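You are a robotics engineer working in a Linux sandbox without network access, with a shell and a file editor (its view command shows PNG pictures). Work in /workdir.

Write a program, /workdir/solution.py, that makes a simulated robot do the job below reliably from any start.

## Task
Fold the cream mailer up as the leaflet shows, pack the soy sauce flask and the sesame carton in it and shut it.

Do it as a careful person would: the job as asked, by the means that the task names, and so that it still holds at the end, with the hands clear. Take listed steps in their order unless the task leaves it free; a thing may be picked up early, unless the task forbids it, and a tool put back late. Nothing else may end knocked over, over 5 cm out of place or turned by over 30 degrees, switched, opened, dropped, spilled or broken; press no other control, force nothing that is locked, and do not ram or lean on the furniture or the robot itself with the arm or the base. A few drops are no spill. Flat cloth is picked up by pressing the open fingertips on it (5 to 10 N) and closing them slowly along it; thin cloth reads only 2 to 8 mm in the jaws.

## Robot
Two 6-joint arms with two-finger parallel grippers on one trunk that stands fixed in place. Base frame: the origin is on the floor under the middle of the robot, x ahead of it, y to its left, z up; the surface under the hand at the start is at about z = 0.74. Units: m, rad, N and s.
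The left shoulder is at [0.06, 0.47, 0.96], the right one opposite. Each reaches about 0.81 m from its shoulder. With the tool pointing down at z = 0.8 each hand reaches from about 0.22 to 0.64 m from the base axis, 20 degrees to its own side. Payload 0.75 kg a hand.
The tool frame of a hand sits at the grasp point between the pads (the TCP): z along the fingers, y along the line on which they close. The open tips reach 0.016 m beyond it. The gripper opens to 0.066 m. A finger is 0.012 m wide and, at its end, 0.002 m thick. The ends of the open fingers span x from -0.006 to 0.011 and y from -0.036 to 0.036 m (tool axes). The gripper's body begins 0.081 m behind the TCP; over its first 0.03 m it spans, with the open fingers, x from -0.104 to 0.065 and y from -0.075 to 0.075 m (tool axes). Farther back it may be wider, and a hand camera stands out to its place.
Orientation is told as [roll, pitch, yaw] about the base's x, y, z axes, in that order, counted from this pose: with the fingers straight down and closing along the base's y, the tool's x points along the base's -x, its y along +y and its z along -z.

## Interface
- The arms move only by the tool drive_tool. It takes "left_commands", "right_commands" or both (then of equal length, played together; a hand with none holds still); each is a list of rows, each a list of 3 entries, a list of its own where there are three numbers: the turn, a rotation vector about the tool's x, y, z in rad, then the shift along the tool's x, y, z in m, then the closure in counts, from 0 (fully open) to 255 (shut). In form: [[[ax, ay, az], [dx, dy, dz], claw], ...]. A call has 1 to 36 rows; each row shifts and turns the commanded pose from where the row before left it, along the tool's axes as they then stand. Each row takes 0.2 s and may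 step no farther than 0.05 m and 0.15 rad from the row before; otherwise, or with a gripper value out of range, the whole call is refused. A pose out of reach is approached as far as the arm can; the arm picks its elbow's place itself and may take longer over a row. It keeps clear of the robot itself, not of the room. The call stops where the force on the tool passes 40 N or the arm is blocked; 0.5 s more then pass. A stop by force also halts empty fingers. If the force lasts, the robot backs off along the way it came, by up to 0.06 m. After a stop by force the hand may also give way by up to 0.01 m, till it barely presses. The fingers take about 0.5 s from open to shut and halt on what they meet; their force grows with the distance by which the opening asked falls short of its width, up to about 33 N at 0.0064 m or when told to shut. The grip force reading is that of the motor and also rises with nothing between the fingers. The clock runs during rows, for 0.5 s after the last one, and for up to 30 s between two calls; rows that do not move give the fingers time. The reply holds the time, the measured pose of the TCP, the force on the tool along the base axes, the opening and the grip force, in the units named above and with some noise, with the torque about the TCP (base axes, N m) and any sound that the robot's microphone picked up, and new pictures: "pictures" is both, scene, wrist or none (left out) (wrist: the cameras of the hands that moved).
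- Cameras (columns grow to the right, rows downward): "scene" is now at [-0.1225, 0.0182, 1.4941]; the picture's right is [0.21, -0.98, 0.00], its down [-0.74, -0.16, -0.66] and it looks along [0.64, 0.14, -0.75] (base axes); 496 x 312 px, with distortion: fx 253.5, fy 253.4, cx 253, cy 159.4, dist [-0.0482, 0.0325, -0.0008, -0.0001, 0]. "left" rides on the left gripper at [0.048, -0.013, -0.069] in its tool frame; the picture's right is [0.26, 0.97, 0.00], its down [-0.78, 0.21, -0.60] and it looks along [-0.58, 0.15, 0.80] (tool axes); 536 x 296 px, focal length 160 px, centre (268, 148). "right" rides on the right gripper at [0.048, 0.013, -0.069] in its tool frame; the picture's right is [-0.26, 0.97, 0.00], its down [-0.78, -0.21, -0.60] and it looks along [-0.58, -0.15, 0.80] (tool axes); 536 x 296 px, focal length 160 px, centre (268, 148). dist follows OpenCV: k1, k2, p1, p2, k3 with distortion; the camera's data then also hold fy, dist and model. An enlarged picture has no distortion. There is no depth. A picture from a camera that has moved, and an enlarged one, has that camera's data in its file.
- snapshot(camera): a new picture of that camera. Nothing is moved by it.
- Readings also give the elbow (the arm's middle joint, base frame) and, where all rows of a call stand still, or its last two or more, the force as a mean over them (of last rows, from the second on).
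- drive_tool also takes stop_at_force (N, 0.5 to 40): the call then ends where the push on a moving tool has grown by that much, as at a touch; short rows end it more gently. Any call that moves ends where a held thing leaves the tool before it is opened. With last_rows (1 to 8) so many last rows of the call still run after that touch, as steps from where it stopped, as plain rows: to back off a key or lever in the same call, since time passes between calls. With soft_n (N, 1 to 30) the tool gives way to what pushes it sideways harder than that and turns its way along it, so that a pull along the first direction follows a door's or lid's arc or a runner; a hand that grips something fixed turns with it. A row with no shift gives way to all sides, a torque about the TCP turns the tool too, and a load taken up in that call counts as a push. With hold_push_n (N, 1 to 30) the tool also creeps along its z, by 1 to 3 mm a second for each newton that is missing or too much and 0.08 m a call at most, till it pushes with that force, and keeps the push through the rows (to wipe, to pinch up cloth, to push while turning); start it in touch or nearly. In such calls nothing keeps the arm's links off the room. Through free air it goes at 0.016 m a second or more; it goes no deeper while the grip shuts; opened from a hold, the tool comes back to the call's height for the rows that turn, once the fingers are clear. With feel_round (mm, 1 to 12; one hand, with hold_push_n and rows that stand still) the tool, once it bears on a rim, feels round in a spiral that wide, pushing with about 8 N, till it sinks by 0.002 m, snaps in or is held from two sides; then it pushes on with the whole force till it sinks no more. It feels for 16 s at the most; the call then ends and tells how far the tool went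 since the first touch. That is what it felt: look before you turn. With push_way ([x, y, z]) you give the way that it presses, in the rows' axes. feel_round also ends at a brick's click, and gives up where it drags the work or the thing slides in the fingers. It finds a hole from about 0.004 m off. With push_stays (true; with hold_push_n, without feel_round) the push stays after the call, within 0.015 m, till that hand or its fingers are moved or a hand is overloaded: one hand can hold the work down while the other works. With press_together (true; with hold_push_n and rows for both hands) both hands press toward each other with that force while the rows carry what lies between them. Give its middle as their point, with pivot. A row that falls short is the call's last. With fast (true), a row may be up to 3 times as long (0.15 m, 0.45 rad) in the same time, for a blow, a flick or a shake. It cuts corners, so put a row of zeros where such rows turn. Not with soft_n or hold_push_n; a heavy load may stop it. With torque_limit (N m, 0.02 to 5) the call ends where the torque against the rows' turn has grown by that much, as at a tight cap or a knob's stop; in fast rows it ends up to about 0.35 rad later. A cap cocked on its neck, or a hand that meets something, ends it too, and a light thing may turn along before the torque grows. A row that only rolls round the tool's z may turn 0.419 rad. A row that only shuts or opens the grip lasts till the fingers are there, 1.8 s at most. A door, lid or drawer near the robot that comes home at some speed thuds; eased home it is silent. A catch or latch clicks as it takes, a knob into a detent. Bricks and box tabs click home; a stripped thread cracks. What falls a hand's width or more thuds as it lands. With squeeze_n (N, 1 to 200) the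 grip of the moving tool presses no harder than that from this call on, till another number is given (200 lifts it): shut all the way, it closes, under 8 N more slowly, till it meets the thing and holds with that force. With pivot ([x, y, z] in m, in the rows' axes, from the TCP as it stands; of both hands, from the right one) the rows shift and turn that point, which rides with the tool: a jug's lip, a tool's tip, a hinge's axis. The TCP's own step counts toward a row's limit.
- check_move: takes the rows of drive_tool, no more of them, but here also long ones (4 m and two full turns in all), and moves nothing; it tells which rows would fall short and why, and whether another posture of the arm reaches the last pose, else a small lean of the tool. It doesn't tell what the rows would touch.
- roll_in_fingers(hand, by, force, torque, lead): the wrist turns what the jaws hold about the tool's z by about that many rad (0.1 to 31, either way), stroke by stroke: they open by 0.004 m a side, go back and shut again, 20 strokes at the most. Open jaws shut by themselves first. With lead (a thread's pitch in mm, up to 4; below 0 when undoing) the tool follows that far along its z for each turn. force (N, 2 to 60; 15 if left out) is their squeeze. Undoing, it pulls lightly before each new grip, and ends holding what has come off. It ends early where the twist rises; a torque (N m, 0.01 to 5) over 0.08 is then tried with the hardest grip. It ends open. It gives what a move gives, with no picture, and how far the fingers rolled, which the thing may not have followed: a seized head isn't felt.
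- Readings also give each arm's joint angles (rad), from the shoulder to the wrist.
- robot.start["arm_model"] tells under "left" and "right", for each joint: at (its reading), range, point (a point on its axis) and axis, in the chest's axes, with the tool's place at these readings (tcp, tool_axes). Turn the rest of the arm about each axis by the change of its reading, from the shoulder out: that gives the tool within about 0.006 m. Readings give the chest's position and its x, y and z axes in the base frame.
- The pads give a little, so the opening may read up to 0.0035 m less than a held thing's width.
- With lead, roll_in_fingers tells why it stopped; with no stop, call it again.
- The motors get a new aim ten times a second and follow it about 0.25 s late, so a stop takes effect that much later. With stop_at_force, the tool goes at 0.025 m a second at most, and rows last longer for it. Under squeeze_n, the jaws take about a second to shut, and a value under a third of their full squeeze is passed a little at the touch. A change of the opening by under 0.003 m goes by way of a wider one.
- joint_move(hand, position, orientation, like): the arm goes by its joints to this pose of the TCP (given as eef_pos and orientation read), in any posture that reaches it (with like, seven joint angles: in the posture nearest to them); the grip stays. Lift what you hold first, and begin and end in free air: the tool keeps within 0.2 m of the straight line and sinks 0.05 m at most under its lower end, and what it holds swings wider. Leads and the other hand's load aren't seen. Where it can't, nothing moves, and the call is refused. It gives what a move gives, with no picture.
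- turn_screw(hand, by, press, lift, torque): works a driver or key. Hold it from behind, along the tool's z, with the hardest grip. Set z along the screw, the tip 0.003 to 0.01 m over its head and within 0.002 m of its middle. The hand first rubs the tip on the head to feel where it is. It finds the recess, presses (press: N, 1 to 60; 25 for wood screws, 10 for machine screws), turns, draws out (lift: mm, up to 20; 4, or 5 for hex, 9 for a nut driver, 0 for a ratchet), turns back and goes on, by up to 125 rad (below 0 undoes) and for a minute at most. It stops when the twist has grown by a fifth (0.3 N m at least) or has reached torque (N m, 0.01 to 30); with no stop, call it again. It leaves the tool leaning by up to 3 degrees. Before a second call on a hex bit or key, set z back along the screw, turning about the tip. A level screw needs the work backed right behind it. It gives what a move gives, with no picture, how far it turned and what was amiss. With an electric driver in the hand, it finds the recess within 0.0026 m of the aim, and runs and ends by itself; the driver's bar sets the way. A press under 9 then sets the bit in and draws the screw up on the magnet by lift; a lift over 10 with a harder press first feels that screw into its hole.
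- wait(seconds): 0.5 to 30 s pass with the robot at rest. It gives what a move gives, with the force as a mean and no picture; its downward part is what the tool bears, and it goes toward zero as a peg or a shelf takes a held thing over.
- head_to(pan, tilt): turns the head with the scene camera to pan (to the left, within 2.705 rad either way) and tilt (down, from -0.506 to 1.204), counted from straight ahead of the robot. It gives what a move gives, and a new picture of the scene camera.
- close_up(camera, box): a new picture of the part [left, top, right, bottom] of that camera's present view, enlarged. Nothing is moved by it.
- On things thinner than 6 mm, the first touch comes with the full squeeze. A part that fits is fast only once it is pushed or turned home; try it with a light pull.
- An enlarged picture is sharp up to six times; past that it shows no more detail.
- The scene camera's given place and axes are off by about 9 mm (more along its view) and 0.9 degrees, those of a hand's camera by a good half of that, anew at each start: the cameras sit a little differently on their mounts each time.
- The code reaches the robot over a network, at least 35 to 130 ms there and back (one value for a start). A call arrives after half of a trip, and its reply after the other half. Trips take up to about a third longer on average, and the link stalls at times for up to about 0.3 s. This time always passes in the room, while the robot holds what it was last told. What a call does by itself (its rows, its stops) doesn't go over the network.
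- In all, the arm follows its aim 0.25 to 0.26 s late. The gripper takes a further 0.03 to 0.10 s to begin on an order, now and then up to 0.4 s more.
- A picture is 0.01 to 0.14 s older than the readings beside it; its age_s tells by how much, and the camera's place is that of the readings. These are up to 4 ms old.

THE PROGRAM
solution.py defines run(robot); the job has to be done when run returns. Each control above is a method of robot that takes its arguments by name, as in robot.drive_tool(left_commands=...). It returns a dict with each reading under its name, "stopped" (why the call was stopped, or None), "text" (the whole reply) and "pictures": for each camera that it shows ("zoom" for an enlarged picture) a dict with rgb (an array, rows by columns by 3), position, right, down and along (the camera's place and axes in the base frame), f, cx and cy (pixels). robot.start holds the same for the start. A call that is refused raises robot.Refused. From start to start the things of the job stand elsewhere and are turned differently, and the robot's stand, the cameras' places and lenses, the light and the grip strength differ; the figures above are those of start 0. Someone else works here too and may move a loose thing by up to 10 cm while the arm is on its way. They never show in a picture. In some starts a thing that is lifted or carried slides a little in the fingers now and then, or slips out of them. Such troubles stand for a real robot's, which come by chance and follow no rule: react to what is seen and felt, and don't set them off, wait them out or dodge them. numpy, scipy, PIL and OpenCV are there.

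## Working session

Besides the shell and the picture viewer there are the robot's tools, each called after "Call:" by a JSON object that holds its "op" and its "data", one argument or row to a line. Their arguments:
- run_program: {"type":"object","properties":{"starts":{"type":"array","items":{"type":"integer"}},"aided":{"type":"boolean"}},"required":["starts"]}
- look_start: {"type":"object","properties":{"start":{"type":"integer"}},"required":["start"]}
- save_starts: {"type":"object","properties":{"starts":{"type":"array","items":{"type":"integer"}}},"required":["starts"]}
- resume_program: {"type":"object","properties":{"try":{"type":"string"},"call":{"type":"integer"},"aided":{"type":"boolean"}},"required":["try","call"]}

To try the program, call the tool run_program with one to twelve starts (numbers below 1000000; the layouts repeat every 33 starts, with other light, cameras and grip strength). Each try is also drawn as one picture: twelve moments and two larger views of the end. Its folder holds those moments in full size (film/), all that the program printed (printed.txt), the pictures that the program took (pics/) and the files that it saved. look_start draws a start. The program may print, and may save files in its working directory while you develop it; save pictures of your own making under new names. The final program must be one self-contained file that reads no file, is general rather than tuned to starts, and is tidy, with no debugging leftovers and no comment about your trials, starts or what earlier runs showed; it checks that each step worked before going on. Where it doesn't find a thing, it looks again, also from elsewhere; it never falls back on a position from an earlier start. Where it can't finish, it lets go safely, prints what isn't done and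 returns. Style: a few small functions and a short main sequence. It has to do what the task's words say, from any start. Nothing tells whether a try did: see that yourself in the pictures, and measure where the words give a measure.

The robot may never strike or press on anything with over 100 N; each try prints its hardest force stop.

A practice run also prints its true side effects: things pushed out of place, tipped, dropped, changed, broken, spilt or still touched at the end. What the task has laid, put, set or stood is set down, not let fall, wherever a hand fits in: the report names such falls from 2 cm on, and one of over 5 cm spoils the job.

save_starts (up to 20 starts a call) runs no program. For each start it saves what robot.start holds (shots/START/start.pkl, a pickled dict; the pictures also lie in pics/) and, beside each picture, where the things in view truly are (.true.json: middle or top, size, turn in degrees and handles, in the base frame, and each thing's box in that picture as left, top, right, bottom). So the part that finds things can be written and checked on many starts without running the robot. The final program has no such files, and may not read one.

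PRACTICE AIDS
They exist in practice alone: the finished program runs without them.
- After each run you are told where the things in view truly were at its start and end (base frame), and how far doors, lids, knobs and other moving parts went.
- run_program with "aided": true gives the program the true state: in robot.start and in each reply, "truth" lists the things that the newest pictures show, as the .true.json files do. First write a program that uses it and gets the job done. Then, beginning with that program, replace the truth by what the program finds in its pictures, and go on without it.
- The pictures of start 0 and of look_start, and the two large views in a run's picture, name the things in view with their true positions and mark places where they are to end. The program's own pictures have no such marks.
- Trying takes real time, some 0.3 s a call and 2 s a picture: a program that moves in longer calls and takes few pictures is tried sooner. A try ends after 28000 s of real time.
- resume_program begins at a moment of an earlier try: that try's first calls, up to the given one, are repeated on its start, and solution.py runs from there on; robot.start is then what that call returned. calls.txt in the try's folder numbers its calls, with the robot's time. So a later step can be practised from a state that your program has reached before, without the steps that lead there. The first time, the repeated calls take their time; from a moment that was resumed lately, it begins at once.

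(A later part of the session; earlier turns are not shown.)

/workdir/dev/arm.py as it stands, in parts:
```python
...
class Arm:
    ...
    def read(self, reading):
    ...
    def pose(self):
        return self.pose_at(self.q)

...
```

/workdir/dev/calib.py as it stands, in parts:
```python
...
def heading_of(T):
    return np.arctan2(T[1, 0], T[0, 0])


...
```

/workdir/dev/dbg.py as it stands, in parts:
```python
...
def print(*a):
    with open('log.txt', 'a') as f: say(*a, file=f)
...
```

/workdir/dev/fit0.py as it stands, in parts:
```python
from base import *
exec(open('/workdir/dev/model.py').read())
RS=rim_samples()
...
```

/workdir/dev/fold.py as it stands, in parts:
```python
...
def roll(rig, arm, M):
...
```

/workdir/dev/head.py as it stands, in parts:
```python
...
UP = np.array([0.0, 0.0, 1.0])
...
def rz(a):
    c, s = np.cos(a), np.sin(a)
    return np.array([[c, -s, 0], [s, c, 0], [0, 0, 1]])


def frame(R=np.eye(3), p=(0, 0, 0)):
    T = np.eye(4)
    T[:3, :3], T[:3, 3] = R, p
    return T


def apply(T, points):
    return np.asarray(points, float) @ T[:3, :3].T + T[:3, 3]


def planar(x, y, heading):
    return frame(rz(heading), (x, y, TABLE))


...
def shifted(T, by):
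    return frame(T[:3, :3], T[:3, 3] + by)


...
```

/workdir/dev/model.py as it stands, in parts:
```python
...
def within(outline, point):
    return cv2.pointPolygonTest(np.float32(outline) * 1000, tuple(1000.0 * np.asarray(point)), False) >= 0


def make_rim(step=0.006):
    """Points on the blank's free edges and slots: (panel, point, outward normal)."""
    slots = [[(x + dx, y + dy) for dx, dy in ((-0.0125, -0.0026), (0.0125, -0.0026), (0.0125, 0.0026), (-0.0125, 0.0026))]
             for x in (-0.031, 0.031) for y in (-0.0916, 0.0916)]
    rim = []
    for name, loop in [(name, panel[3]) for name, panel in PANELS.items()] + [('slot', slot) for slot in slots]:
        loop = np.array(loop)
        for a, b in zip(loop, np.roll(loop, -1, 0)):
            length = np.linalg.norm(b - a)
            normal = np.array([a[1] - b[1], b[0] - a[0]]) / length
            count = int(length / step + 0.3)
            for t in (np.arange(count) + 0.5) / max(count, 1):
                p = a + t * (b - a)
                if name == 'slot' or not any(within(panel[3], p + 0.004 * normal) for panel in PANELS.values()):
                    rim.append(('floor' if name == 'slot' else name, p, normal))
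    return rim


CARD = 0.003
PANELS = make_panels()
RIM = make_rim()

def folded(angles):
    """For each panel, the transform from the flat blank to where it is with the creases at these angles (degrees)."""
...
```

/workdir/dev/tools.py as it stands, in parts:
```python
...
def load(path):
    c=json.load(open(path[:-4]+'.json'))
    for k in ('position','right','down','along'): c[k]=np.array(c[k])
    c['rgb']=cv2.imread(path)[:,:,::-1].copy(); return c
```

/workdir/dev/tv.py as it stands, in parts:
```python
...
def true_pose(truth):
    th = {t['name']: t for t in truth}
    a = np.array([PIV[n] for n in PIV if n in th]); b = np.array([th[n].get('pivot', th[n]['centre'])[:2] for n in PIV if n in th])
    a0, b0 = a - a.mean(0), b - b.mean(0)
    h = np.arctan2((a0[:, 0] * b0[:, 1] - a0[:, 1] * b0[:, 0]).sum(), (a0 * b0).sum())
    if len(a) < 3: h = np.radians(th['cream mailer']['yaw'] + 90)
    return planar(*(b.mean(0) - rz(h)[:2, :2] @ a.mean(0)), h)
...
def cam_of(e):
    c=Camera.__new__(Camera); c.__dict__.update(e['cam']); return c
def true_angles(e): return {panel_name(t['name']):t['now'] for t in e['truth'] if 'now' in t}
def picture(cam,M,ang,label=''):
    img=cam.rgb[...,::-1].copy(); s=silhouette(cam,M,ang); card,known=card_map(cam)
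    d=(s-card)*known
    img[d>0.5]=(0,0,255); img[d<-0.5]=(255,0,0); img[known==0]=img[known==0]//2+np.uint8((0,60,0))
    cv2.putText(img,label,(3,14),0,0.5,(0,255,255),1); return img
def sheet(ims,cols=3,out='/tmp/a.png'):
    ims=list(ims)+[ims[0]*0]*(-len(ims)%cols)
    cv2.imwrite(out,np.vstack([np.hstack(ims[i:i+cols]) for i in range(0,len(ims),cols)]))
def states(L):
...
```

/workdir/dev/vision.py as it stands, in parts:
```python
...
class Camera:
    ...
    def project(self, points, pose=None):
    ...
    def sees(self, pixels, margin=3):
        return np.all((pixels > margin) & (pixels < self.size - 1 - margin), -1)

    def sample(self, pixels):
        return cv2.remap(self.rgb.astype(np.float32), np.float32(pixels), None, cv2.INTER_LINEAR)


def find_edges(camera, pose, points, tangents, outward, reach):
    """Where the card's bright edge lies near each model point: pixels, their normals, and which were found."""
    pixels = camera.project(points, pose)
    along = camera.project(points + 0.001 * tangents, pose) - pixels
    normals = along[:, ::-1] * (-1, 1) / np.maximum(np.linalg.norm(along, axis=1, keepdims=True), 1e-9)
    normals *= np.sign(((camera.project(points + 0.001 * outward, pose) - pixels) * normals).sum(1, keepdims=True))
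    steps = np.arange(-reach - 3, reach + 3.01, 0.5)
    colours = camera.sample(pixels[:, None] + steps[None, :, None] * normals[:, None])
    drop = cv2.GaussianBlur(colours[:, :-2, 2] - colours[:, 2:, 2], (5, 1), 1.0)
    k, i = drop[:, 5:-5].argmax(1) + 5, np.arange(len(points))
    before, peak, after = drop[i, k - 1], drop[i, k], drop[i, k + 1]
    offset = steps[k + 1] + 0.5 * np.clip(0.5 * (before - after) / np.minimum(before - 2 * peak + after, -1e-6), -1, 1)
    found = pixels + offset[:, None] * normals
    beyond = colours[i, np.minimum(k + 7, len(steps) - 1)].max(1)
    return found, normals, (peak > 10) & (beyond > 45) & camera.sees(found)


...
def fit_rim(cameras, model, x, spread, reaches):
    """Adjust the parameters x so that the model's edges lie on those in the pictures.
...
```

```bash
cd /workdir; cat dev/dbg.py dev/track.py dev/tv.py; cat /tmp/t.py; cat p.sh v.py
```

```text
import pickle, sys, time
np.set_printoptions(precision=4, suppress=True, linewidth=200)
LOG = []
say = print
def print(*a):
    with open('log.txt', 'a') as f: say(*a, file=f)
def short(n):
    return n[13:].replace('left ', 'L').replace('right ', 'R').replace(' wall', '').replace('wall ', '').replace('front ear', 'fe').replace('back ear', 'be').replace('lid wing', 'wing')
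def truth_of(rep):
    s = ''
    for t in rep.get('truth', []):
        if 'now' in t and abs(t['now']) > 4.9: s += ' %s=%.0f' % (short(t['name']), t['now'])
        if t['name'] == 'cream mailer': s += ' @%d,%d,%d %d/%d' % (*np.round(1000 * np.array(t['centre'])), t['yaw'] + 90, t['tilt'])
    return s
def show(rig, mailer, label='', r=0.2, top=0.2):
    pts = apply(mailer, [(x, y, z) for x in (-0.1, 0.1) for y in (-r, r) for z in (0, top)])
    wide = rig.scene
    pixels = wide.project(pts)
    low, high = pixels.min(0), pixels.max(0)
    size = np.minimum(wide.size * max(((high - low) / wide.size).max(), 1 / 6), wide.size)
    low = np.clip((low + high - size) / 2, 0, wide.size - size)
    rep = rig.robot.close_up(camera='scene', box=np.r_[low, low + size].astype(int).tolist())
    inv = np.linalg.inv(mailer)
    print(len(LOG), label, '| %.0fs' % rig.reply['t'], truth_of(rep), '| L', (1000 * (inv @ rig.left.pose)[:3, 3]).round().astype(int), 'R', (1000 * (inv @ rig.right.pose)[:3, 3]).round().astype(int), *sounds(rig))
    LOG.append(dict(label=label, cam=Camera(rep['pictures']['zoom'], wide.pose).__dict__, M=mailer, truth=rep.get('truth'), W=getattr(rig, 'W', None), t=rig.reply['t'],
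                    hands=[(a.pose, a.width, a.side) for a in rig.arms]))
    return rep
def sounds(rig):
    return [l for l in rig.reply['text'].split('\n') if l.strip() and 'f, cx and cy' not in l and not l.startswith(('t:', 'left_', 'right_', 'chest', 'head', 'left joints', 'right joints'))]
def setup(robot):
    rig = Rig(robot)
    for arm in rig.arms: park(rig, arm)
    mailer = find_blank(rig)
    rig.W = mailer @ np.linalg.inv(true_pose(show(rig, mailer, 'start', r=0.25)))
    for arm in rig.arms:
        calibrate(rig, arm, mailer); park(rig, arm)
        show(rig, mailer, 'calibrated', r=0.25)
    return rig, mailer
def keep(rig, label, rep, name, pose):
    LOG.append(dict(label=label, cam=Camera(rep['pictures'][name], pose).__dict__, M=None, truth=rep.get('truth'), W=rig.W, hands=[(a.pose, a.width, a.side) for a in rig.arms]))
    print(len(LOG) - 1, label, '|', *['%s %s %s/%s' % (t['name'], t['centre'], t['yaw'], t['tilt']) for t in rep['truth'] if t['name'] in ITEMS])
def true_clutter(rig):
    rep = rig.robot.snapshot(camera='scene')
    keep(rig, 'wide', rep, 'scene', rig.scene.pose)
    f, c = ([t for t in rep['truth'] if t['name'] == name][0] for name in ITEMS)
    B = rig.W @ planar(*(np.add(f['centre'], c['centre']) / 2)[:2], np.radians(f['yaw'] - 3))
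    g = np.linspace(-0.085, 0.085, 12)
    return apply(B, [(x, y, 0) for x in g for y in g])
def true_item(rig, name):
    rep = rig.robot.snapshot(camera='scene')
    keep(rig, 'wide', rep, 'scene', rig.scene.pose)
    t = next(t for t in rep['truth'] if t['name'] == name)
    return rig.W @ frame(rz(np.radians(t['yaw'])), (*t['centre'][:2], t['foot_top_z'][0]))
def wrist(rig, arm, label):
    rep = rig.robot.snapshot(camera=arm.name)
    keep(rig, label, rep, arm.name, arm.camera_at(arm.q))
def dump(rig, mailer, name='state.pkl', **more):
    print('STATE', name, 't', rig.reply['t'])
    pickle.dump(dict(arms=[a.__dict__ for a in rig.arms], scene=rig.scene.__dict__, mailer=mailer, **more), open(name, 'wb'))
def restore(robot, blob):
    import base64, zlib
    d = pickle.loads(zlib.decompress(base64.b64decode(blob)))
    rig = Rig.__new__(Rig); rig.robot = robot; rig.reply = robot.start; rig.heard = ''
    rig.left, rig.right = Arm.__new__(Arm), Arm.__new__(Arm); rig.arms = (rig.left, rig.right)
    for a, s in zip(rig.arms, d['arms']): a.__dict__.update(s)
    for a in rig.arms:
        if not hasattr(a, 'opening'): a.opening, a.press = OPEN, 0.0
    for a in rig.arms: a.bias = 0.0
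    rig.scene = Camera.__new__(Camera); rig.scene.__dict__.update(d['scene'])
    return rig, d['mailer'], d

DATA = []
_note = Rig.note
def note(self, reply):
    _note(self, reply)
    for a in self.arms: DATA.append((a.name, a.command.copy(), a.q.copy(), a.force, reply[a.name + '_torque'], a.press, a.lead.copy()))
    return reply
Rig.note = note
PIV = {'cream mailer': (0, 0), 'cream mailer front wall': (-0.059, 0), 'cream mailer back wall': (0.059, 0), 'cream mailer left outer wall': (0, 0.0982), 'cream mailer right outer wall': (0, -0.0982)}
def true_pose(rep):
    th = {t['name']: t for t in rep['truth']}
    a = np.array([PIV[n] for n in PIV if n in th]); b = np.array([th[n].get('pivot', th[n]['centre'])[:2] for n in PIV if n in th])
    a0, b0 = a - a.mean(0), b - b.mean(0)
    h = np.arctan2((a0[:, 0] * b0[:, 1] - a0[:, 1] * b0[:, 0]).sum(), (a0 * b0).sum())
    if len(a) < 3: h = np.radians(th['cream mailer']['yaw'] + 90)
    return planar(*(b.mean(0) - rz(h)[:2, :2] @ a.mean(0)), h)
def look(rig, M, label=''):
    rep = show(rig, M, label)
    N = rig.W @ true_pose(rep)
    rig.angles = {**getattr(rig, 'angles', {}), **{panel_name(t['name']): t['now'] for t in rep['truth'] if 'now' in t}}
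    return N
def panel_name(n):
    return n[13:].replace('wall top', 'top').replace(' wall', '').replace('lid wing', 'wing').replace('tuck flap', 'flap')

def save():
    pickle.dump(LOG, open('log.pkl', 'wb'))
    pickle.dump(DATA, open('data.pkl', 'wb'))

# ---------------------------------------------------------------- following the mailer as it is folded

def card_map(camera):
    """How much each pixel looks like card rather than wood, and where that can be told (not on the robot or the leaflet)."""
    rgb = camera.rgb.astype(np.float32) + 1
    tint = np.log(rgb[..., 2] / rgb[..., 0])
    tint -= np.percentile(tint, 22)
    wood = np.median(rgb[np.abs(tint) < 0.05][:, 0])
    other = ((rgb[..., 0] < 0.42 * wood) & (tint > 0.25)) | (tint > 0.52)
    other = cv2.morphologyEx(np.uint8(other), cv2.MORPH_OPEN, np.ones((3, 3)))
    other = cv2.dilate(cv2.morphologyEx(other, cv2.MORPH_CLOSE, np.ones((9, 9))), np.ones((5, 5)))
    return np.clip((tint - 0.09) / 0.18, 0, 1), np.float32(other == 0)


def silhouette(camera, M, angles):
    """The picture's share that the mailer covers in this state."""
    image, frames = np.zeros(2 * camera.size[::-1], np.uint8), folded(angles)
    for name, (_, _, _, outline) in PANELS.items():
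        T = M @ frames[name]
        face = CARD * (apply(np.linalg.inv(T), camera.pose[:3, 3])[2] > 0)
        pixels = 2 * camera.project(apply(T, [(*p, face) for p in outline])) + 0.5
        cv2.fillPoly(image, [np.int32(np.round(16 * pixels))], 1, shift=4)
    image = cv2.morphologyEx(image, cv2.MORPH_CLOSE, np.ones((7, 7)))
    return cv2.resize(np.float32(image), None, fx=0.5, fy=0.5, interpolation=cv2.INTER_AREA)


def fit_mailer(camera, M, angles, loose, blurs=(12, 12, 8, 8, 5, 5, 3, 3, 2, 2, 1.5, 1.5)):
    """Adjust the pose and the loose creases till the silhouette matches. Returns them and the misfit, 0 to 1."""
    card, known = card_map(camera)
    start = np.r_[M[:2, 3], heading_of(M), [angles.get(name, 0) for name in loose]]
    steps = np.r_[0.001, 0.001, 0.007, [1.0] * len(loose)]
    prior = np.r_[0, 0, 0, [STIFF] * len(loose)]

    def state(x):
        return planar(*x[:3]), {**angles, **dict(zip(loose, x[3:]))}

    def misses(x, blur):
        return cv2.GaussianBlur((silhouette(camera, *state(x)) - card) * known, (0, 0), blur)[::2, ::2].ravel()

    x = start
    for blur in blurs:
        miss = misses(x, blur)
        slopes = np.array([misses(x + d, blur) - misses(x - d, blur) for d in np.diag(steps)]) / 2
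        weighted = slopes / (1 + (miss / (0.3 if blur < 4 else 1)) ** 2) * blur
        x = x - steps * np.linalg.solve(weighted @ slopes.T + np.diag(prior + 0.02), weighted @ miss + prior * (x - start) / steps)
    model = silhouette(camera, *state(x))
    rim = cv2.morphologyEx(model, cv2.MORPH_GRADIENT, np.ones((15, 15))) * known
    return *state(x), (np.abs(model - card) * rim).sum() / rim.sum()
STIFF = 0.1
import pickle,os,sys,glob,time
for f in 'head model vision arm calib track'.split(): exec(open('/workdir/dev/'+f+'.py').read())
np.set_printoptions(precision=1,suppress=True,linewidth=200)
PIV = {'cream mailer': (0, 0), 'cream mailer front wall': (-0.059, 0), 'cream mailer back wall': (0.059, 0), 'cream mailer left outer wall': (0, 0.0982), 'cream mailer right outer wall': (0, -0.0982)}
def true_pose(truth):
    th = {t['name']: t for t in truth}
    a = np.array([PIV[n] for n in PIV if n in th]); b = np.array([th[n].get('pivot', th[n]['centre'])[:2] for n in PIV if n in th])
    a0, b0 = a - a.mean(0), b - b.mean(0)
    h = np.arctan2((a0[:, 0] * b0[:, 1] - a0[:, 1] * b0[:, 0]).sum(), (a0 * b0).sum())
    if len(a) < 3: h = np.radians(th['cream mailer']['yaw'] + 90)
    return planar(*(b.mean(0) - rz(h)[:2, :2] @ a.mean(0)), h)
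def panel_name(n):
    return n[13:].replace('wall top', 'top').replace(' wall', '').replace('lid wing', 'wing').replace('tuck flap', 'flap')
def cam_of(e):
    c=Camera.__new__(Camera); c.__dict__.update(e['cam']); return c
def true_angles(e): return {panel_name(t['name']):t['now'] for t in e['truth'] if 'now' in t}
def picture(cam,M,ang,label=''):
    img=cam.rgb[...,::-1].copy(); s=silhouette(cam,M,ang); card,known=card_map(cam)
    d=(s-card)*known
    img[d>0.5]=(0,0,255); img[d<-0.5]=(255,0,0); img[known==0]=img[known==0]//2+np.uint8((0,60,0))
    cv2.putText(img,label,(3,14),0,0.5,(0,255,255),1); return img
def sheet(ims,cols=3,out='/tmp/a.png'):
    ims=list(ims)+[ims[0]*0]*(-len(ims)%cols)
    cv2.imwrite(out,np.vstack([np.hstack(ims[i:i+cols]) for i in range(0,len(ims),cols)]))
def states(L):
    "yield (entry, nominal angles, loose)"
    a={}; n=0; prev=''
    for i,e in enumerate(L):
        lab=e['label']; use=lab in('over','raised','carried','released','held','ear done','let go','left done','open','packed','flap','wings','pinned','shut','end')
        if lab=='held' and prev=='peak': use=False
        if lab=='raised': a['left front ear' if 'back' in a else 'left back ear']=24
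        if lab=='released' and prev=='held':
            end='front' if 'back' in a else 'back'; a.update({end:86,f'left {end} ear':2,f'right {end} ear':-11})
            if end=='front': a['back']=80
        if lab=='ear done':
            side='right' if 'left inner' in a else 'left'; end=prev.split()[0]; a[f'{side} {end} ear']=90
            if side=='left': a[end]=74
            else: use=False
        if lab=='lid' and 'left inner' not in a: a['back']=80
        if lab=='let go':
            if prev=='back nudged': a.update({'back':86,'front':80,'left outer':47})
            else: use=False
        if lab=='nudged': a['front']=87
        if lab=='left done': a.update({'left outer':90,'left top':83,'left inner':97})
        if lab=='open': a.update({'right outer':90,'right top':83,'right inner':97})
        if lab=='squeezed' and 'right wing' not in a: a['right wing']=172
        if lab=='flap': a['flap']=62
        if lab=='wings': a.update({'left wing':102,'right wing':102})
        if lab=='shut': a.update({'lid':90,'flap':90,'back':90})
        prev=lab
        if use:
            loose=[k for k in a if k.split()[-1] in('ear','wing','front','back','flap','lid') and not (k.endswith('ear') and k.split()[0]+' inner' in a)]
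            if 'back' in a and 'lid' not in a: loose.append('lid')
            if a.get('left outer')==47: loose.append('left outer')
            yield i,e,dict(a),loose
exec(open('/workdir/dev/tv.py').read())
L=pickle.load(open('/workdir/runs/056_start8/log.pkl','rb')); ims=[]
for i,e,a,loose in states(L):
    cam=cam_of(e); T=e['W']@true_pose(e['truth']); t=time.time()
    M,ang,mis=fit_mailer(cam,e['M'],a,loose)
    d=np.linalg.inv(T)@M; d0=np.linalg.inv(T)@e['M']; ta=true_angles(e)
    print(i,e['label'].ljust(9),'from',d0[:2,3]*1000,'%.1f'%np.degrees(heading_of(d0)),'err',d[:2,3]*1000,'%.1f'%np.degrees(heading_of(d)),'mis %.2f'%mis,' '.join('%s:%.0f'%(''.join(w[0] for w in k.split()),ang[k]-ta[k]) for k in loose if k in ta),'%.1fs'%(time.time()-t))
    if i in (5,10,11,17,21,27,35,47,61,73,80,93): ims.append(picture(cam,M,ang,str(i)))
sheet(ims)
#!/bin/bash
r=${1:-$(ls -td runs/* | head -1)}
cut -c1-300 $r/log.txt | grep -vE '^(left|right) \[' | sed -E -e 's/ (Lfe|Rfe|Lbe|Rbe|Louter|Router)=(89|90)//g' -e 's/STOP stopped in row ([0-9]+) \((.)[a-z]* hand\): the (held|force).*/STOP \2\1 \3/' -e 's/stops so far.*//' -e 's/  +/ /g' -e 's/\[ /[/g' | awk '{ if ($0 ~ /^[0-9]+ [a-z0-9]/ && $0 ~ /\|/) printf "\n%s", $0; else printf " >> %s", $0 }'; echo
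"view log pictures of the last (or given) run: v.py [run] [o] idx..."
import sys,os
exec(open('/workdir/dev/geo.py').read())
a=sys.argv[1:]
run=a.pop(0) if a and a[0].startswith('runs') else max(glob.glob('/workdir/runs/*'),key=os.path.getmtime)
ov=bool(a and a[0]=='o' and a.pop(0))
LOG=pickle.load(open(run+'/log.pkl','rb'))
ims=[]
for i in (map(int,a) if a else range(len(LOG))):
    e=LOG[i]; cam=Camera.__new__(Camera); cam.__dict__.update(e['cam']); img=cam.rgb[...,::-1].copy()
    if ov:
        for h in e['hands']: overlay(img,cam,*h)
    cv2.putText(img,f"{i} {e['label']}",(3,14),0,0.5,(0,0,255),1); ims.append(img)
sheet(ims,3 if len(ims)>4 else 2)
```

```bash
cd /workdir; cat > /tmp/s.py <<'E'
exec(open('/workdir/dev/tv.py').read())
ims=[]
for r,idx in (('056_start8',(10,17,35)),('056_start5',(10,21,47)),('056_start6',(17,27,73))):
    L=pickle.load(open(f'/workdir/runs/{r}/log.pkl','rb'))
    S=list(states(L))
    for i in idx:
        j,e,a,loose=min(S,key=lambda s:abs(s[0]-i))
        img=cam_of(e).rgb[...,::-1].copy(); cv2.putText(img,f"{r} {j} {e['label']}",(3,14),0,0.5,(0,0,255),1); ims.append(img)
sheet(ims)
E
python3 /tmp/s.py
```

```text
(no output)
```

View /tmp/a.png

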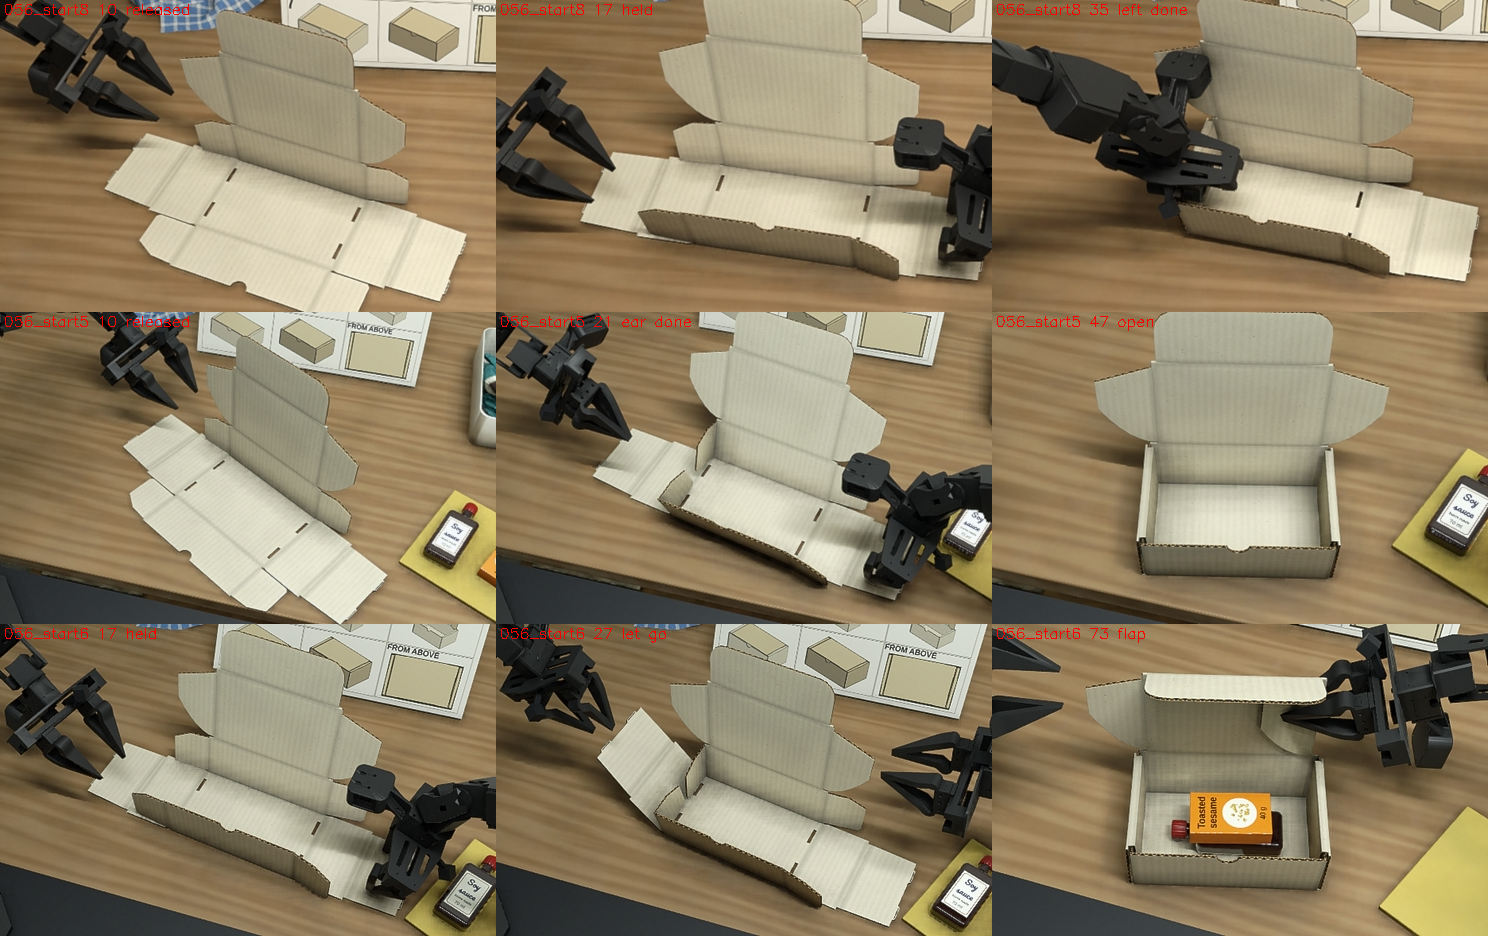

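```bash
cd /workdir; cat > dev/track.py <<'E'

# ---------------------------------------------------------------- following the mailer as it is folded

def make_layout():
    """The flat blank as a map, a cell a millimetre: the number of the panel there, or 0."""
    layout = np.zeros((800, 800), np.uint8)
    for number, outline in [*enumerate((panel[3] for panel in PANELS.values()), 1), *((0, slot) for slot in SLOTS)]:
        cv2.fillPoly(layout, [np.int32(np.round(16 * (1000 * np.array(outline)[:, ::-1] + 400)))], number, shift=4)
    return layout


LAYOUT = make_layout()


def first_hits(eye, points, frames):
    """Along the ray from the eye through each point: where card is first met (1 at the point), and how well that face is lit."""
    depth, light = np.full(len(points), np.inf), np.full(len(points), -1.0)
    for number, name in enumerate(PANELS, 1):
        origin, ends = (apply(np.linalg.inv(frames[name]), p) for p in (eye, points))
        t = (CARD * (origin[2] > 0) - origin[2]) / (ends[:, 2] - origin[2])
        cells = np.clip(np.round(1000 * (origin + t[:, None] * (ends - origin)) + 400), 0, 799).astype(int)
        nearer = (LAYOUT[cells[:, 0], cells[:, 1]] == number) & (t > 0) & (t < depth)
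        depth[nearer], light[nearer] = t[nearer], np.sign(origin[2]) * frames[name][2, 2]
    return depth, light


class Outline:
    """The edges that a camera sees on the mailer in about this state, each with its brighter side inward."""

    def __init__(self, camera, M, angles):
        frames, eye = folded(angles), apply(np.linalg.inv(M), camera.pose[:3, 3])
        self.panels = np.array([name for name, _, _ in EDGES])
        facing = {name: apply(np.linalg.inv(T), eye) for name, T in frames.items()}
        self.points = np.array([(*p, CARD * (facing[name][2] > 0)) for name, p, _ in EDGES])
        self.normals = np.array([(*n, 0) for _, _, n in EDGES])
        points, _, outward = self.at(np.eye(4), angles)
        (depth, inside), (beyond, outside) = (first_hits(eye, points + d * outward, frames) for d in (-0.002, 0.004))
        sight = np.array([facing[name] for name in self.panels]) - self.points
        darker, cut_seen = outside > inside, (sight * self.normals).sum(1) > 0
        self.points[darker & cut_seen, 2] = CARD - self.points[darker & cut_seen, 2]
        self.normals[darker] *= -1
        broad = np.abs(sight[:, 2]) > 0.2 * np.abs((sight * self.normals).sum(1))
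        keep = (np.abs(depth - 1) < 0.002) & (np.abs(inside - outside) > 0.45) & (beyond > 0.995) & (~darker | (beyond > 1.02)) & broad
        self.panels, self.points, self.normals = self.panels[keep], self.points[keep], self.normals[keep]

    def at(self, M, angles):
        """The points, their tangents and outward normals."""
        frames = folded(angles)
        T = M @ np.array([frames[name] for name in self.panels])
        points, tangents, outward = (np.einsum('nij,nj->ni', T[:, :3, :3], v) for v in (self.points, np.cross(UP, self.normals), self.normals))
        return points + T[:, :3, 3], tangents, outward


def search_mailer(camera, M, angles, reach, sweep, step):
    """The best rough pose on a grid around M, going by the parts that lie or stand firm."""
    outline = Outline(camera, M, angles)
    firm = np.array([not re.search('lid|flap|wing|ear', name) for name in outline.panels])
    points, _, outward = (v[firm] for v in outline.at(np.eye(4), angles))
    scale = camera.focal[0] / np.linalg.norm(M[:3, 3] - camera.pose[:3, 3])
    blue = camera.rgb[..., 2].astype(np.float32)
    blue = cv2.GaussianBlur(np.log(np.maximum(blue, np.percentile(blue, 35))), (0, 0), 0.6 * step * scale)
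    slopes = np.dstack(np.gradient(blue)[::-1])
    slopes /= np.linalg.norm(slopes, axis=2, keepdims=True) + 0.08 / (step * scale)
    grid = np.arange(-round(reach / step), round(reach / step) + 1) * step
    shifts = np.array([(x, y, 0) for x in grid for y in grid])
    best = -np.inf, None
    for angle in np.linspace(-sweep, sweep, 2 * int(0.12 * sweep / step) + 1):
        T = M @ frame(rz(angle))
        normals = edge_normals(camera, camera.pose, *(v[firm] for v in outline.at(T, angles)))[1]
        pixels = np.float32(camera.project(apply(T, points) + shifts[:, None]))
        score = -(cv2.remap(slopes, pixels, None, cv2.INTER_LINEAR) * normals).sum((1, 2))
        if score.max() > best[0]:
            best = score.max(), shifted(T, shifts[score.argmax()])
    return best[1]


def fit_mailer(camera, M, angles, loose):
    """Adjust the pose and the loose creases to the picture. Returns them and the share of edge points that fit."""
    def state(x):
        return planar(*x[:3]), {**angles, **dict(zip(loose, x[3:]))}

    x = np.r_[M[:2, 3], heading_of(M), [angles.get(name, 0) for name in loose]]
    spread = np.r_[0.002, 0.002, 0.02, [2.0] * len(loose)]
    for reaches in ((8, 5), (4, 3, 2)):
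        outline = Outline(camera, *state(x))
        x, (count,) = fit_rim([camera], lambda x: [(camera.pose, *outline.at(*state(x)))], x, spread, reaches)
    pixels = camera.project(outline.at(*state(x))[0])
    clear = camera.sees(pixels) & (camera.sample(pixels[:, None])[:, 0, 0] > 50)
    return *state(x), count / clear.sum()
E
python3 - <<'E'
import re
s=open('/workdir/dev/model.py').read()
old=s[s.index('def make_rim'):s.index('CARD = 0.003')]
new='''def make_edges(step=0.006):
    """Points along the panels' outlines and the slots: (panel, point, outward normal)."""
    edges = []
    for name, loop in [(name, panel[3]) for name, panel in PANELS.items()] + [('floor', slot) for slot in SLOTS]:
        loop = np.array(loop)
        for a, b in zip(loop, np.roll(loop, -1, 0)):
            length = np.linalg.norm(b - a)
            normal = np.array([a[1] - b[1], b[0] - a[0]]) / length
            count = int(length / step + 0.3)
            edges += [(name, a + t * (b - a), normal) for t in (np.arange(count) + 0.5) / max(count, 1)]
    return edges


def is_card(point):
    return any(within(panel[3], point) for panel in PANELS.values()) and not any(within(slot, point) for slot in SLOTS)


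'''
s=s.replace(old,new).replace('RIM = make_rim()','''SLOTS = [[(x + dx, y + dy) for dx, dy in ((-0.0125, -0.0026), (0.0125, -0.0026), (0.0125, 0.0026), (-0.0125, 0.0026))]
         for x in (-0.031, 0.031) for y in (-0.0916, 0.0916)]
EDGES = make_edges()
RIM = [(name, point, normal) for name, point, normal in EDGES if not is_card(point + 0.004 * normal)]''')
open('/workdir/dev/model.py','w').write(s)
s=open('/workdir/dev/vision.py').read()
old=s[s.index('def find_edges'):s.index('    steps = np.arange(-reach')]
new='''def edge_normals(camera, pose, points, tangents, outward):
    """The pixels of points on edges, and the edges' outward normals in the picture."""
    pixels = camera.project(points, pose)
    along = camera.project(points + 0.001 * tangents, pose) - pixels
    normals = along[:, ::-1] * (-1, 1) / np.maximum(np.linalg.norm(along, axis=1, keepdims=True), 1e-9)
    return pixels, normals * np.sign(((camera.project(points + 0.001 * outward, pose) - pixels) * normals).sum(1, keepdims=True))


def find_edges(camera, pose, points, tangents, outward, reach):
    """Where the card's bright edge lies near each model point: pixels, their normals, and which were found."""
    pixels, normals = edge_normals(camera, pose, points, tangents, outward)
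'''
open('/workdir/dev/vision.py','w').write(s.replace(old,new))
s=open('/workdir/dev/tv.py').read()
old=s[s.index('def picture'):s.index('def sheet')]
new='''def picture(cam,M,ang,label='',k=2):
    img=cv2.resize(cam.rgb[...,::-1],None,fx=k,fy=k,interpolation=cv2.INTER_CUBIC); o=Outline(cam,M,ang); m=o.at(M,ang)
    px,n=edge_normals(cam,cam.pose,*m); f,_,ok=find_edges(cam,cam.pose,*m,2)
    for p,q,g in zip(px,f,ok):
        c=(0,200,0) if g and np.linalg.norm(p-q)<0.8 else (0,0,255) if g else (255,0,0)
        cv2.circle(img,tuple(np.int32(16*((p+.5)*k-.5))),24,c,-1,cv2.LINE_AA,4)
    cv2.putText(img,label,(3,14),0,0.5,(0,255,255),1); return img
'''
open('/workdir/dev/tv.py','w').write(s.replace(old,new))
E
cat > /tmp/t.py <<'E'
exec(open('/workdir/dev/tv.py').read())
print(len(RIM),len(EDGES))
L=pickle.load(open('/workdir/runs/%s/log.pkl'%sys.argv[1],'rb')); ims=[]
for i,e,a,loose in states(L):
    cam=cam_of(e); T=e['W']@true_pose(e['truth']); t=time.time()
    S=search_mailer(cam,e['M'],a,0.018,0.11,0.003); ds=np.linalg.inv(T)@S
    M,ang,mis=fit_mailer(cam,S,a,loose)
    d=np.linalg.inv(T)@M; d0=np.linalg.inv(T)@e['M']; ta=true_angles(e)
    print(i,e['label'].ljust(9),'grid',ds[:2,3]*1000,'%.1f'%np.degrees(heading_of(ds)),'err',d[:2,3]*1000,'%.1f'%np.degrees(heading_of(d)),'fit %.2f'%mis,' '.join('%s:%.0f'%(''.join(w[0] for w in k.split()),ang[k]-ta[k]) for k in loose if k in ta),'%.1fs'%(time.time()-t))
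    if str(i) in sys.argv[2:]: ims.append(picture(cam,M,ang,str(i)))
if ims: sheet(ims,2)
E
python3 /tmp/t.py 056_start8 17 27 47 73
```

```text
362 1020
4 over      grid [0. 0.] 0.0 err [-0. -0.] 0.0 fit 0.92  0.4s
5 raised    grid [-0.4 -0.7] -0.3 err [ 0.3 -0.2] 0.0 fit 0.83 lbe:1 0.6s
10 released  grid [ 1.7 -0.3] -0.6 err [-0. -0.] -0.1 fit 0.84 lbe:-0 b:0 rbe:-1 l:0 1.0s
11 raised    grid [-0.5 -1.5] -0.2 err [-0.4 -0. ] 0.3 fit 0.81 lbe:-1 b:-0 lfe:-0 l:1 1.0s
16 released  grid [-0.5 -1.4] 0.2 err [ 0.5 -0.3] -0.0 fit 0.75 lbe:-0 b:0 lfe:0 f:-0 rfe:-0 l:1 1.3s
17 held      grid [-0.3 -0.2] -0.1 err [ 0.2 -0. ] -0.2 fit 0.70 lbe:-0 rbe:-1 lfe:1 rfe:0 1.3s
19 ear done  grid [-0.3 -0. ] 0.3 err [ 0.1 -0.1] 0.1 fit 0.70 lbe:-0 rbe:-1 lfe:0 rfe:0 1.1s
21 ear done  grid [0.3 0. ] -0.3 err [ 0.4 -0.1] -0.2 fit 0.79 lbe:-0 rbe:-1 lfe:1 rfe:-0 1.2s
23 held      grid [-0.2 -0.2] -0.6 err [ 0.9 -0.4] -0.2 fit 0.73 lbe:-1 b:1 rbe:-1 lfe:0 l:-1 1.3s
27 let go    grid [-1.9  0.5] -0.8 err [ 0.  -0.3] -0.2 fit 0.82 lbe:-0 rbe:-1 lfe:1 l:-1 lo:0 1.2s
28 held      grid [-0.6  1.6] 0.3 err [ 0.3 -0.5] 0.1 fit 0.77 lbe:-0 rbe:-2 lfe:1 rfe:-0 lo:1 1.4s
30 released  grid [-1.1  0.2] -0.0 err [-0.1 -0.1] -0.1 fit 0.63 rbe:-2 lfe:-0 f:-0 rfe:-0 lo:1 1.1s
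35 left done grid [7.5 2.5] -1.6 err [ 7.3 -0.1] -1.4 fit 0.44 b:-1 f:-1 rfe:1 l:-1 0.8s
47 open      grid [ 0.9 -0.7] -0.9 err [ 3.2 -0.2] 0.1 fit 0.67  0.9s
54 packed    grid [16.3  0.2] 2.5 err [ 3.  -0.4] 0.1 fit 0.55 b:3 f:14 l:-3 0.9s
61 packed    grid [-1.4  0.2] -0.3 err [-0.4  0.2] 0.1 fit 0.72 b:0 f:-0 l:-0 0.6s
63 held      grid [ 6.  -1.4] -0.2 err [ 4. -0.] 0.1 fit 0.75 b:2 l:-4 0.6s
70 held      grid [ 0.2 -0.2] -0.9 err [ 3.1 -0.5] 0.1 fit 0.62 b:3 rw:0 l:-3 0.8s
73 flap      grid [ 8.5 -1.1] -0.9 err [ 3.1 -0.7] -0.1 fit 0.60 b:0 f:-3 rw:0 f:-2 l:2 0.9s
80 wings     grid [14.5 -0.6] 1.5 err [ 3.1 -0.5] -0.2 fit 0.58 rw:-2 f:-2 lw:8 l:2 0.9s
81 pinned    grid [12.2 -0. ] 1.7 err [3.1 0.2] -0.2 fit 0.56 b:1 f:9 rw:-2 lw:8 l:1 0.9s
82 pinned    grid [12.2 -0. ] 1.7 err [3.1 0.2] -0.2 fit 0.55 b:1 f:9 rw:-2 lw:8 l:0 0.9s
92 shut      grid [ 6.1 -0.3] 0.4 err [ 3.2 -0.2] 0.0 fit 0.61 f:-4 rw:-1 f:0 lw:8 l:-2 1.0s
93 end       grid [ 0.1 -0.2] -0.2 err [-1.   0.6] -0.3 fit 0.63 b:-1 f:-2 f:0 lw:8 l:2 1.0s
```

View /tmp/a.png

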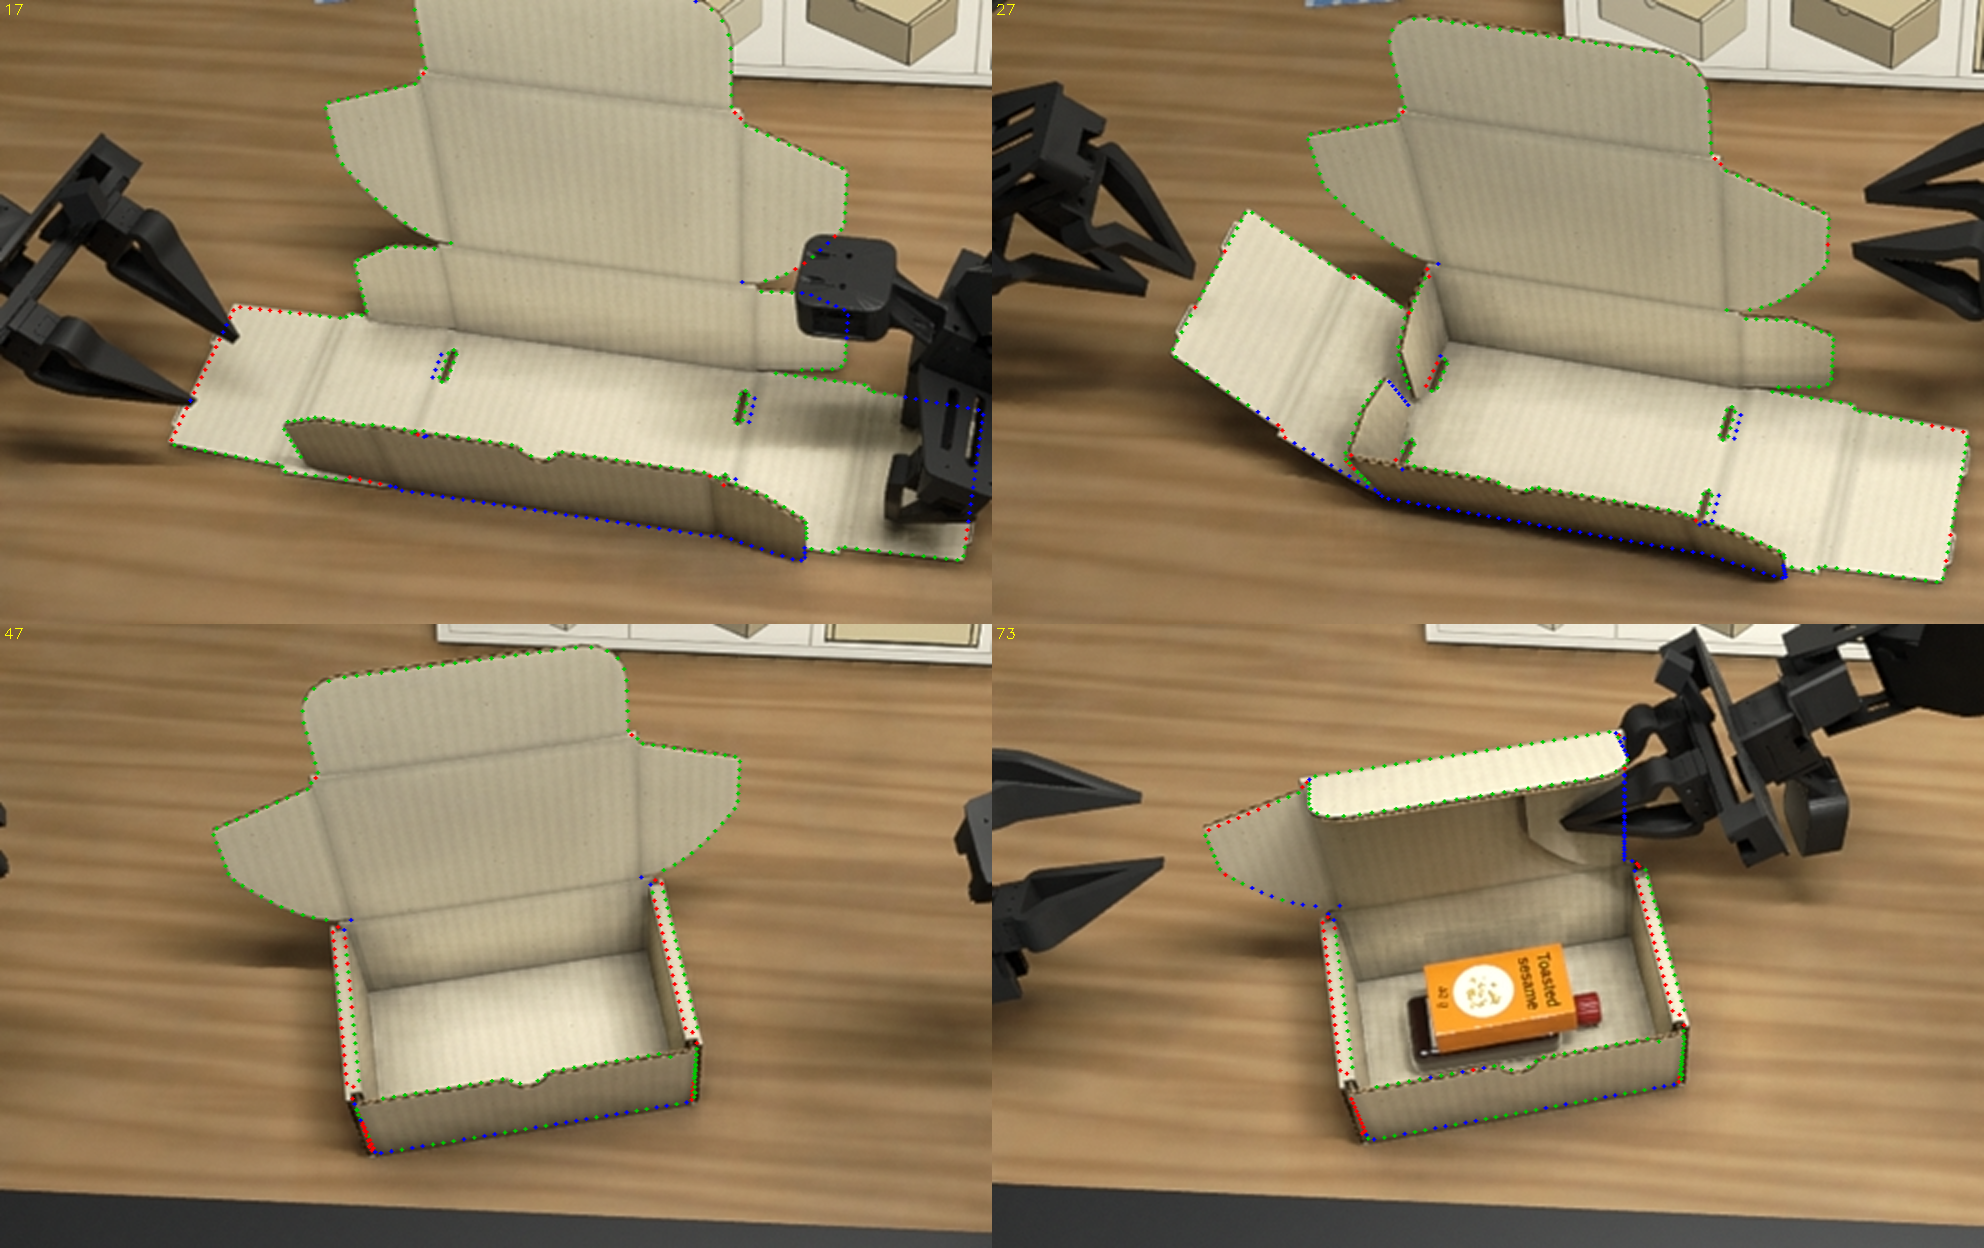

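```bash
cd /workdir; cat > /tmp/s.py <<'E'
exec(open('/workdir/dev/tv.py').read())
import collections
D=collections.OrderedDict()
for r in (4,5,6,7,8):
    L=pickle.load(open(f'/workdir/runs/056_start{r}/log.pkl','rb')); n=collections.Counter()
    for i,e,a,loose in states(L):
        n[e['label']]+=1
        d=D.setdefault((e['label'],n[e['label']]),collections.defaultdict(list))
        for k,v in true_angles(e).items(): d[k].append(v)
        t=next(t for t in e['truth'] if t['name']=='cream mailer'); d['tilt'].append(t['tilt'])
for k,d in D.items():
    print(k[0],k[1],' '.join('%s %.0f..%.0f'%(''.join(w[0] for w in n.split()) if n not in('flap','lid','tilt') else n,min(v),max(v)) for n,v in d.items() if max(np.abs(v))>1.5))
E
python3 /tmp/s.py; python3 /tmp/t.py 056_start8 35 54 | grep -E '^(35|54)'
```

```text
over 1 
raised 1 lbe 26..27
released 1 lbe 4..4 b 85..87 rbe -13..-9
raised 2 lfe 24..27 lbe 3..4 b 83..85
released 2 lfe 4..4 lbe 3..3 f 86..88 b 78..81 rfe -11..-8
held 1 ri 0..6 lfe 4..4 rfe -11..-8 rbe -13..-9 lbe 3..3
ear done 1 ri 0..6 rfe -11..-8 rbe -13..-9 lbe 89..90 lfe 3..4
ear done 2 ri 0..6 rbe -13..-9 rfe -11..-8 lfe 91..97 lbe 89..90
held 2 lfe 91..97 rbe -13..-9 b 78..80 lbe 89..90 ro 0..2
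let go 1 rbe -13..-8 lo 47..49 lfe 91..97 lbe 89..90
held 3 rbe -13..-8 rfe -8..-6 lo 46..48 lfe 91..97 lbe 89..90
released 3 rfe -8..-6 rbe -13..-8 f 86..88 lfe 91..97 lo 46..48
left done 1 lfe 90..90 lo 90..90 li 97..98 lt 83..84 lbe 90..90 f 84..86 b 86..86 rfe -8..-6 tilt 1..2
open 1 lt 83..84 rt 80..83 lo 90..90 rfe 90..90 lbe 90..90 li 95..96 lfe 90..90 ro 90..90 ri 96..99
packed 1 rt 80..83 rfe 90..90 ro 90..90 ri 96..99 rbe 90..90 f 84..86 lid -2..-1 b 85..86 lt 83..84
packed 2 rt 80..83 ro 90..90 rfe 90..90 ri 96..99 rbe 90..90 lid -2..-2 f 84..86 b 85..86 lt 83..84
held 4 lid 2..3 rt 80..83 lt 83..84 ro 90..90 rfe 90..90 ri 96..99 rbe 90..90 li 95..96 lo 90..90 tilt 1..2 lbe 90..90 b 85..85
held 5 rw 172..172 lid 2..2 rt 80..83 rbe 90..90 ri 96..99 b 85..86 ro 90..90 lt 83..84 rfe 90..90 lo 90..90 lbe 90..90 li 95..95
flap 1 rw 172..172 lid 4..6 flap 63..65 lw -7..-3 rt 80..83 rbe 90..90 ri 96..99 b 85..86 ro 90..90 rfe 90..90 lt 83..84 f 84..86 lo 90..90
wings 1 rw 104..104 lw 94..102 rt 80..83 lt 83..84 rbe 90..90 ro 90..90 lo 90..90 ri 96..99 li 95..96 lfe 90..90 rfe 90..90 flap 62..63 lbe 90..90
pinned 1 rt 80..93 rfe 90..90 ro 90..90 ri 87..99 rbe 90..90 rw 104..104 lw 94..102 f 84..86 lt 83..84 b 85..86 lid -0..2 lo 90..90 lbe 90..90
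pinned 2 rt 80..93 rfe 90..90 ro 90..90 ri 87..99 rbe 90..90 rw 104..104 lw 94..102 f 84..86 lt 83..84 b 85..86 lid -0..2 lo 90..90 lbe 90..90
shut 1 rt 80..93 rfe 90..90 ro 90..90 ri 86..99 rw 103..103 rbe 90..90 lid 91..92 f 84..86 flap 88..88 lt 83..84 lw 94..101 lfe 90..90
end 1 lt 83..84 lo 90..90 li 95..96 lw 94..101 lfe 90..90 lid 91..92 b 90..91 flap 88..88 f 84..86 lbe 90..90
35 left done grid [7.5 2.5] -1.6 err [ 7.3 -0.1] -1.4 fit 0.44 b:-1 f:-1 rfe:1 l:-1 0.9s
54 packed    grid [16.3  0.2] 2.5 err [ 3.  -0.4] 0.1 fit 0.55 b:3 f:14 l:-3 0.7s
```

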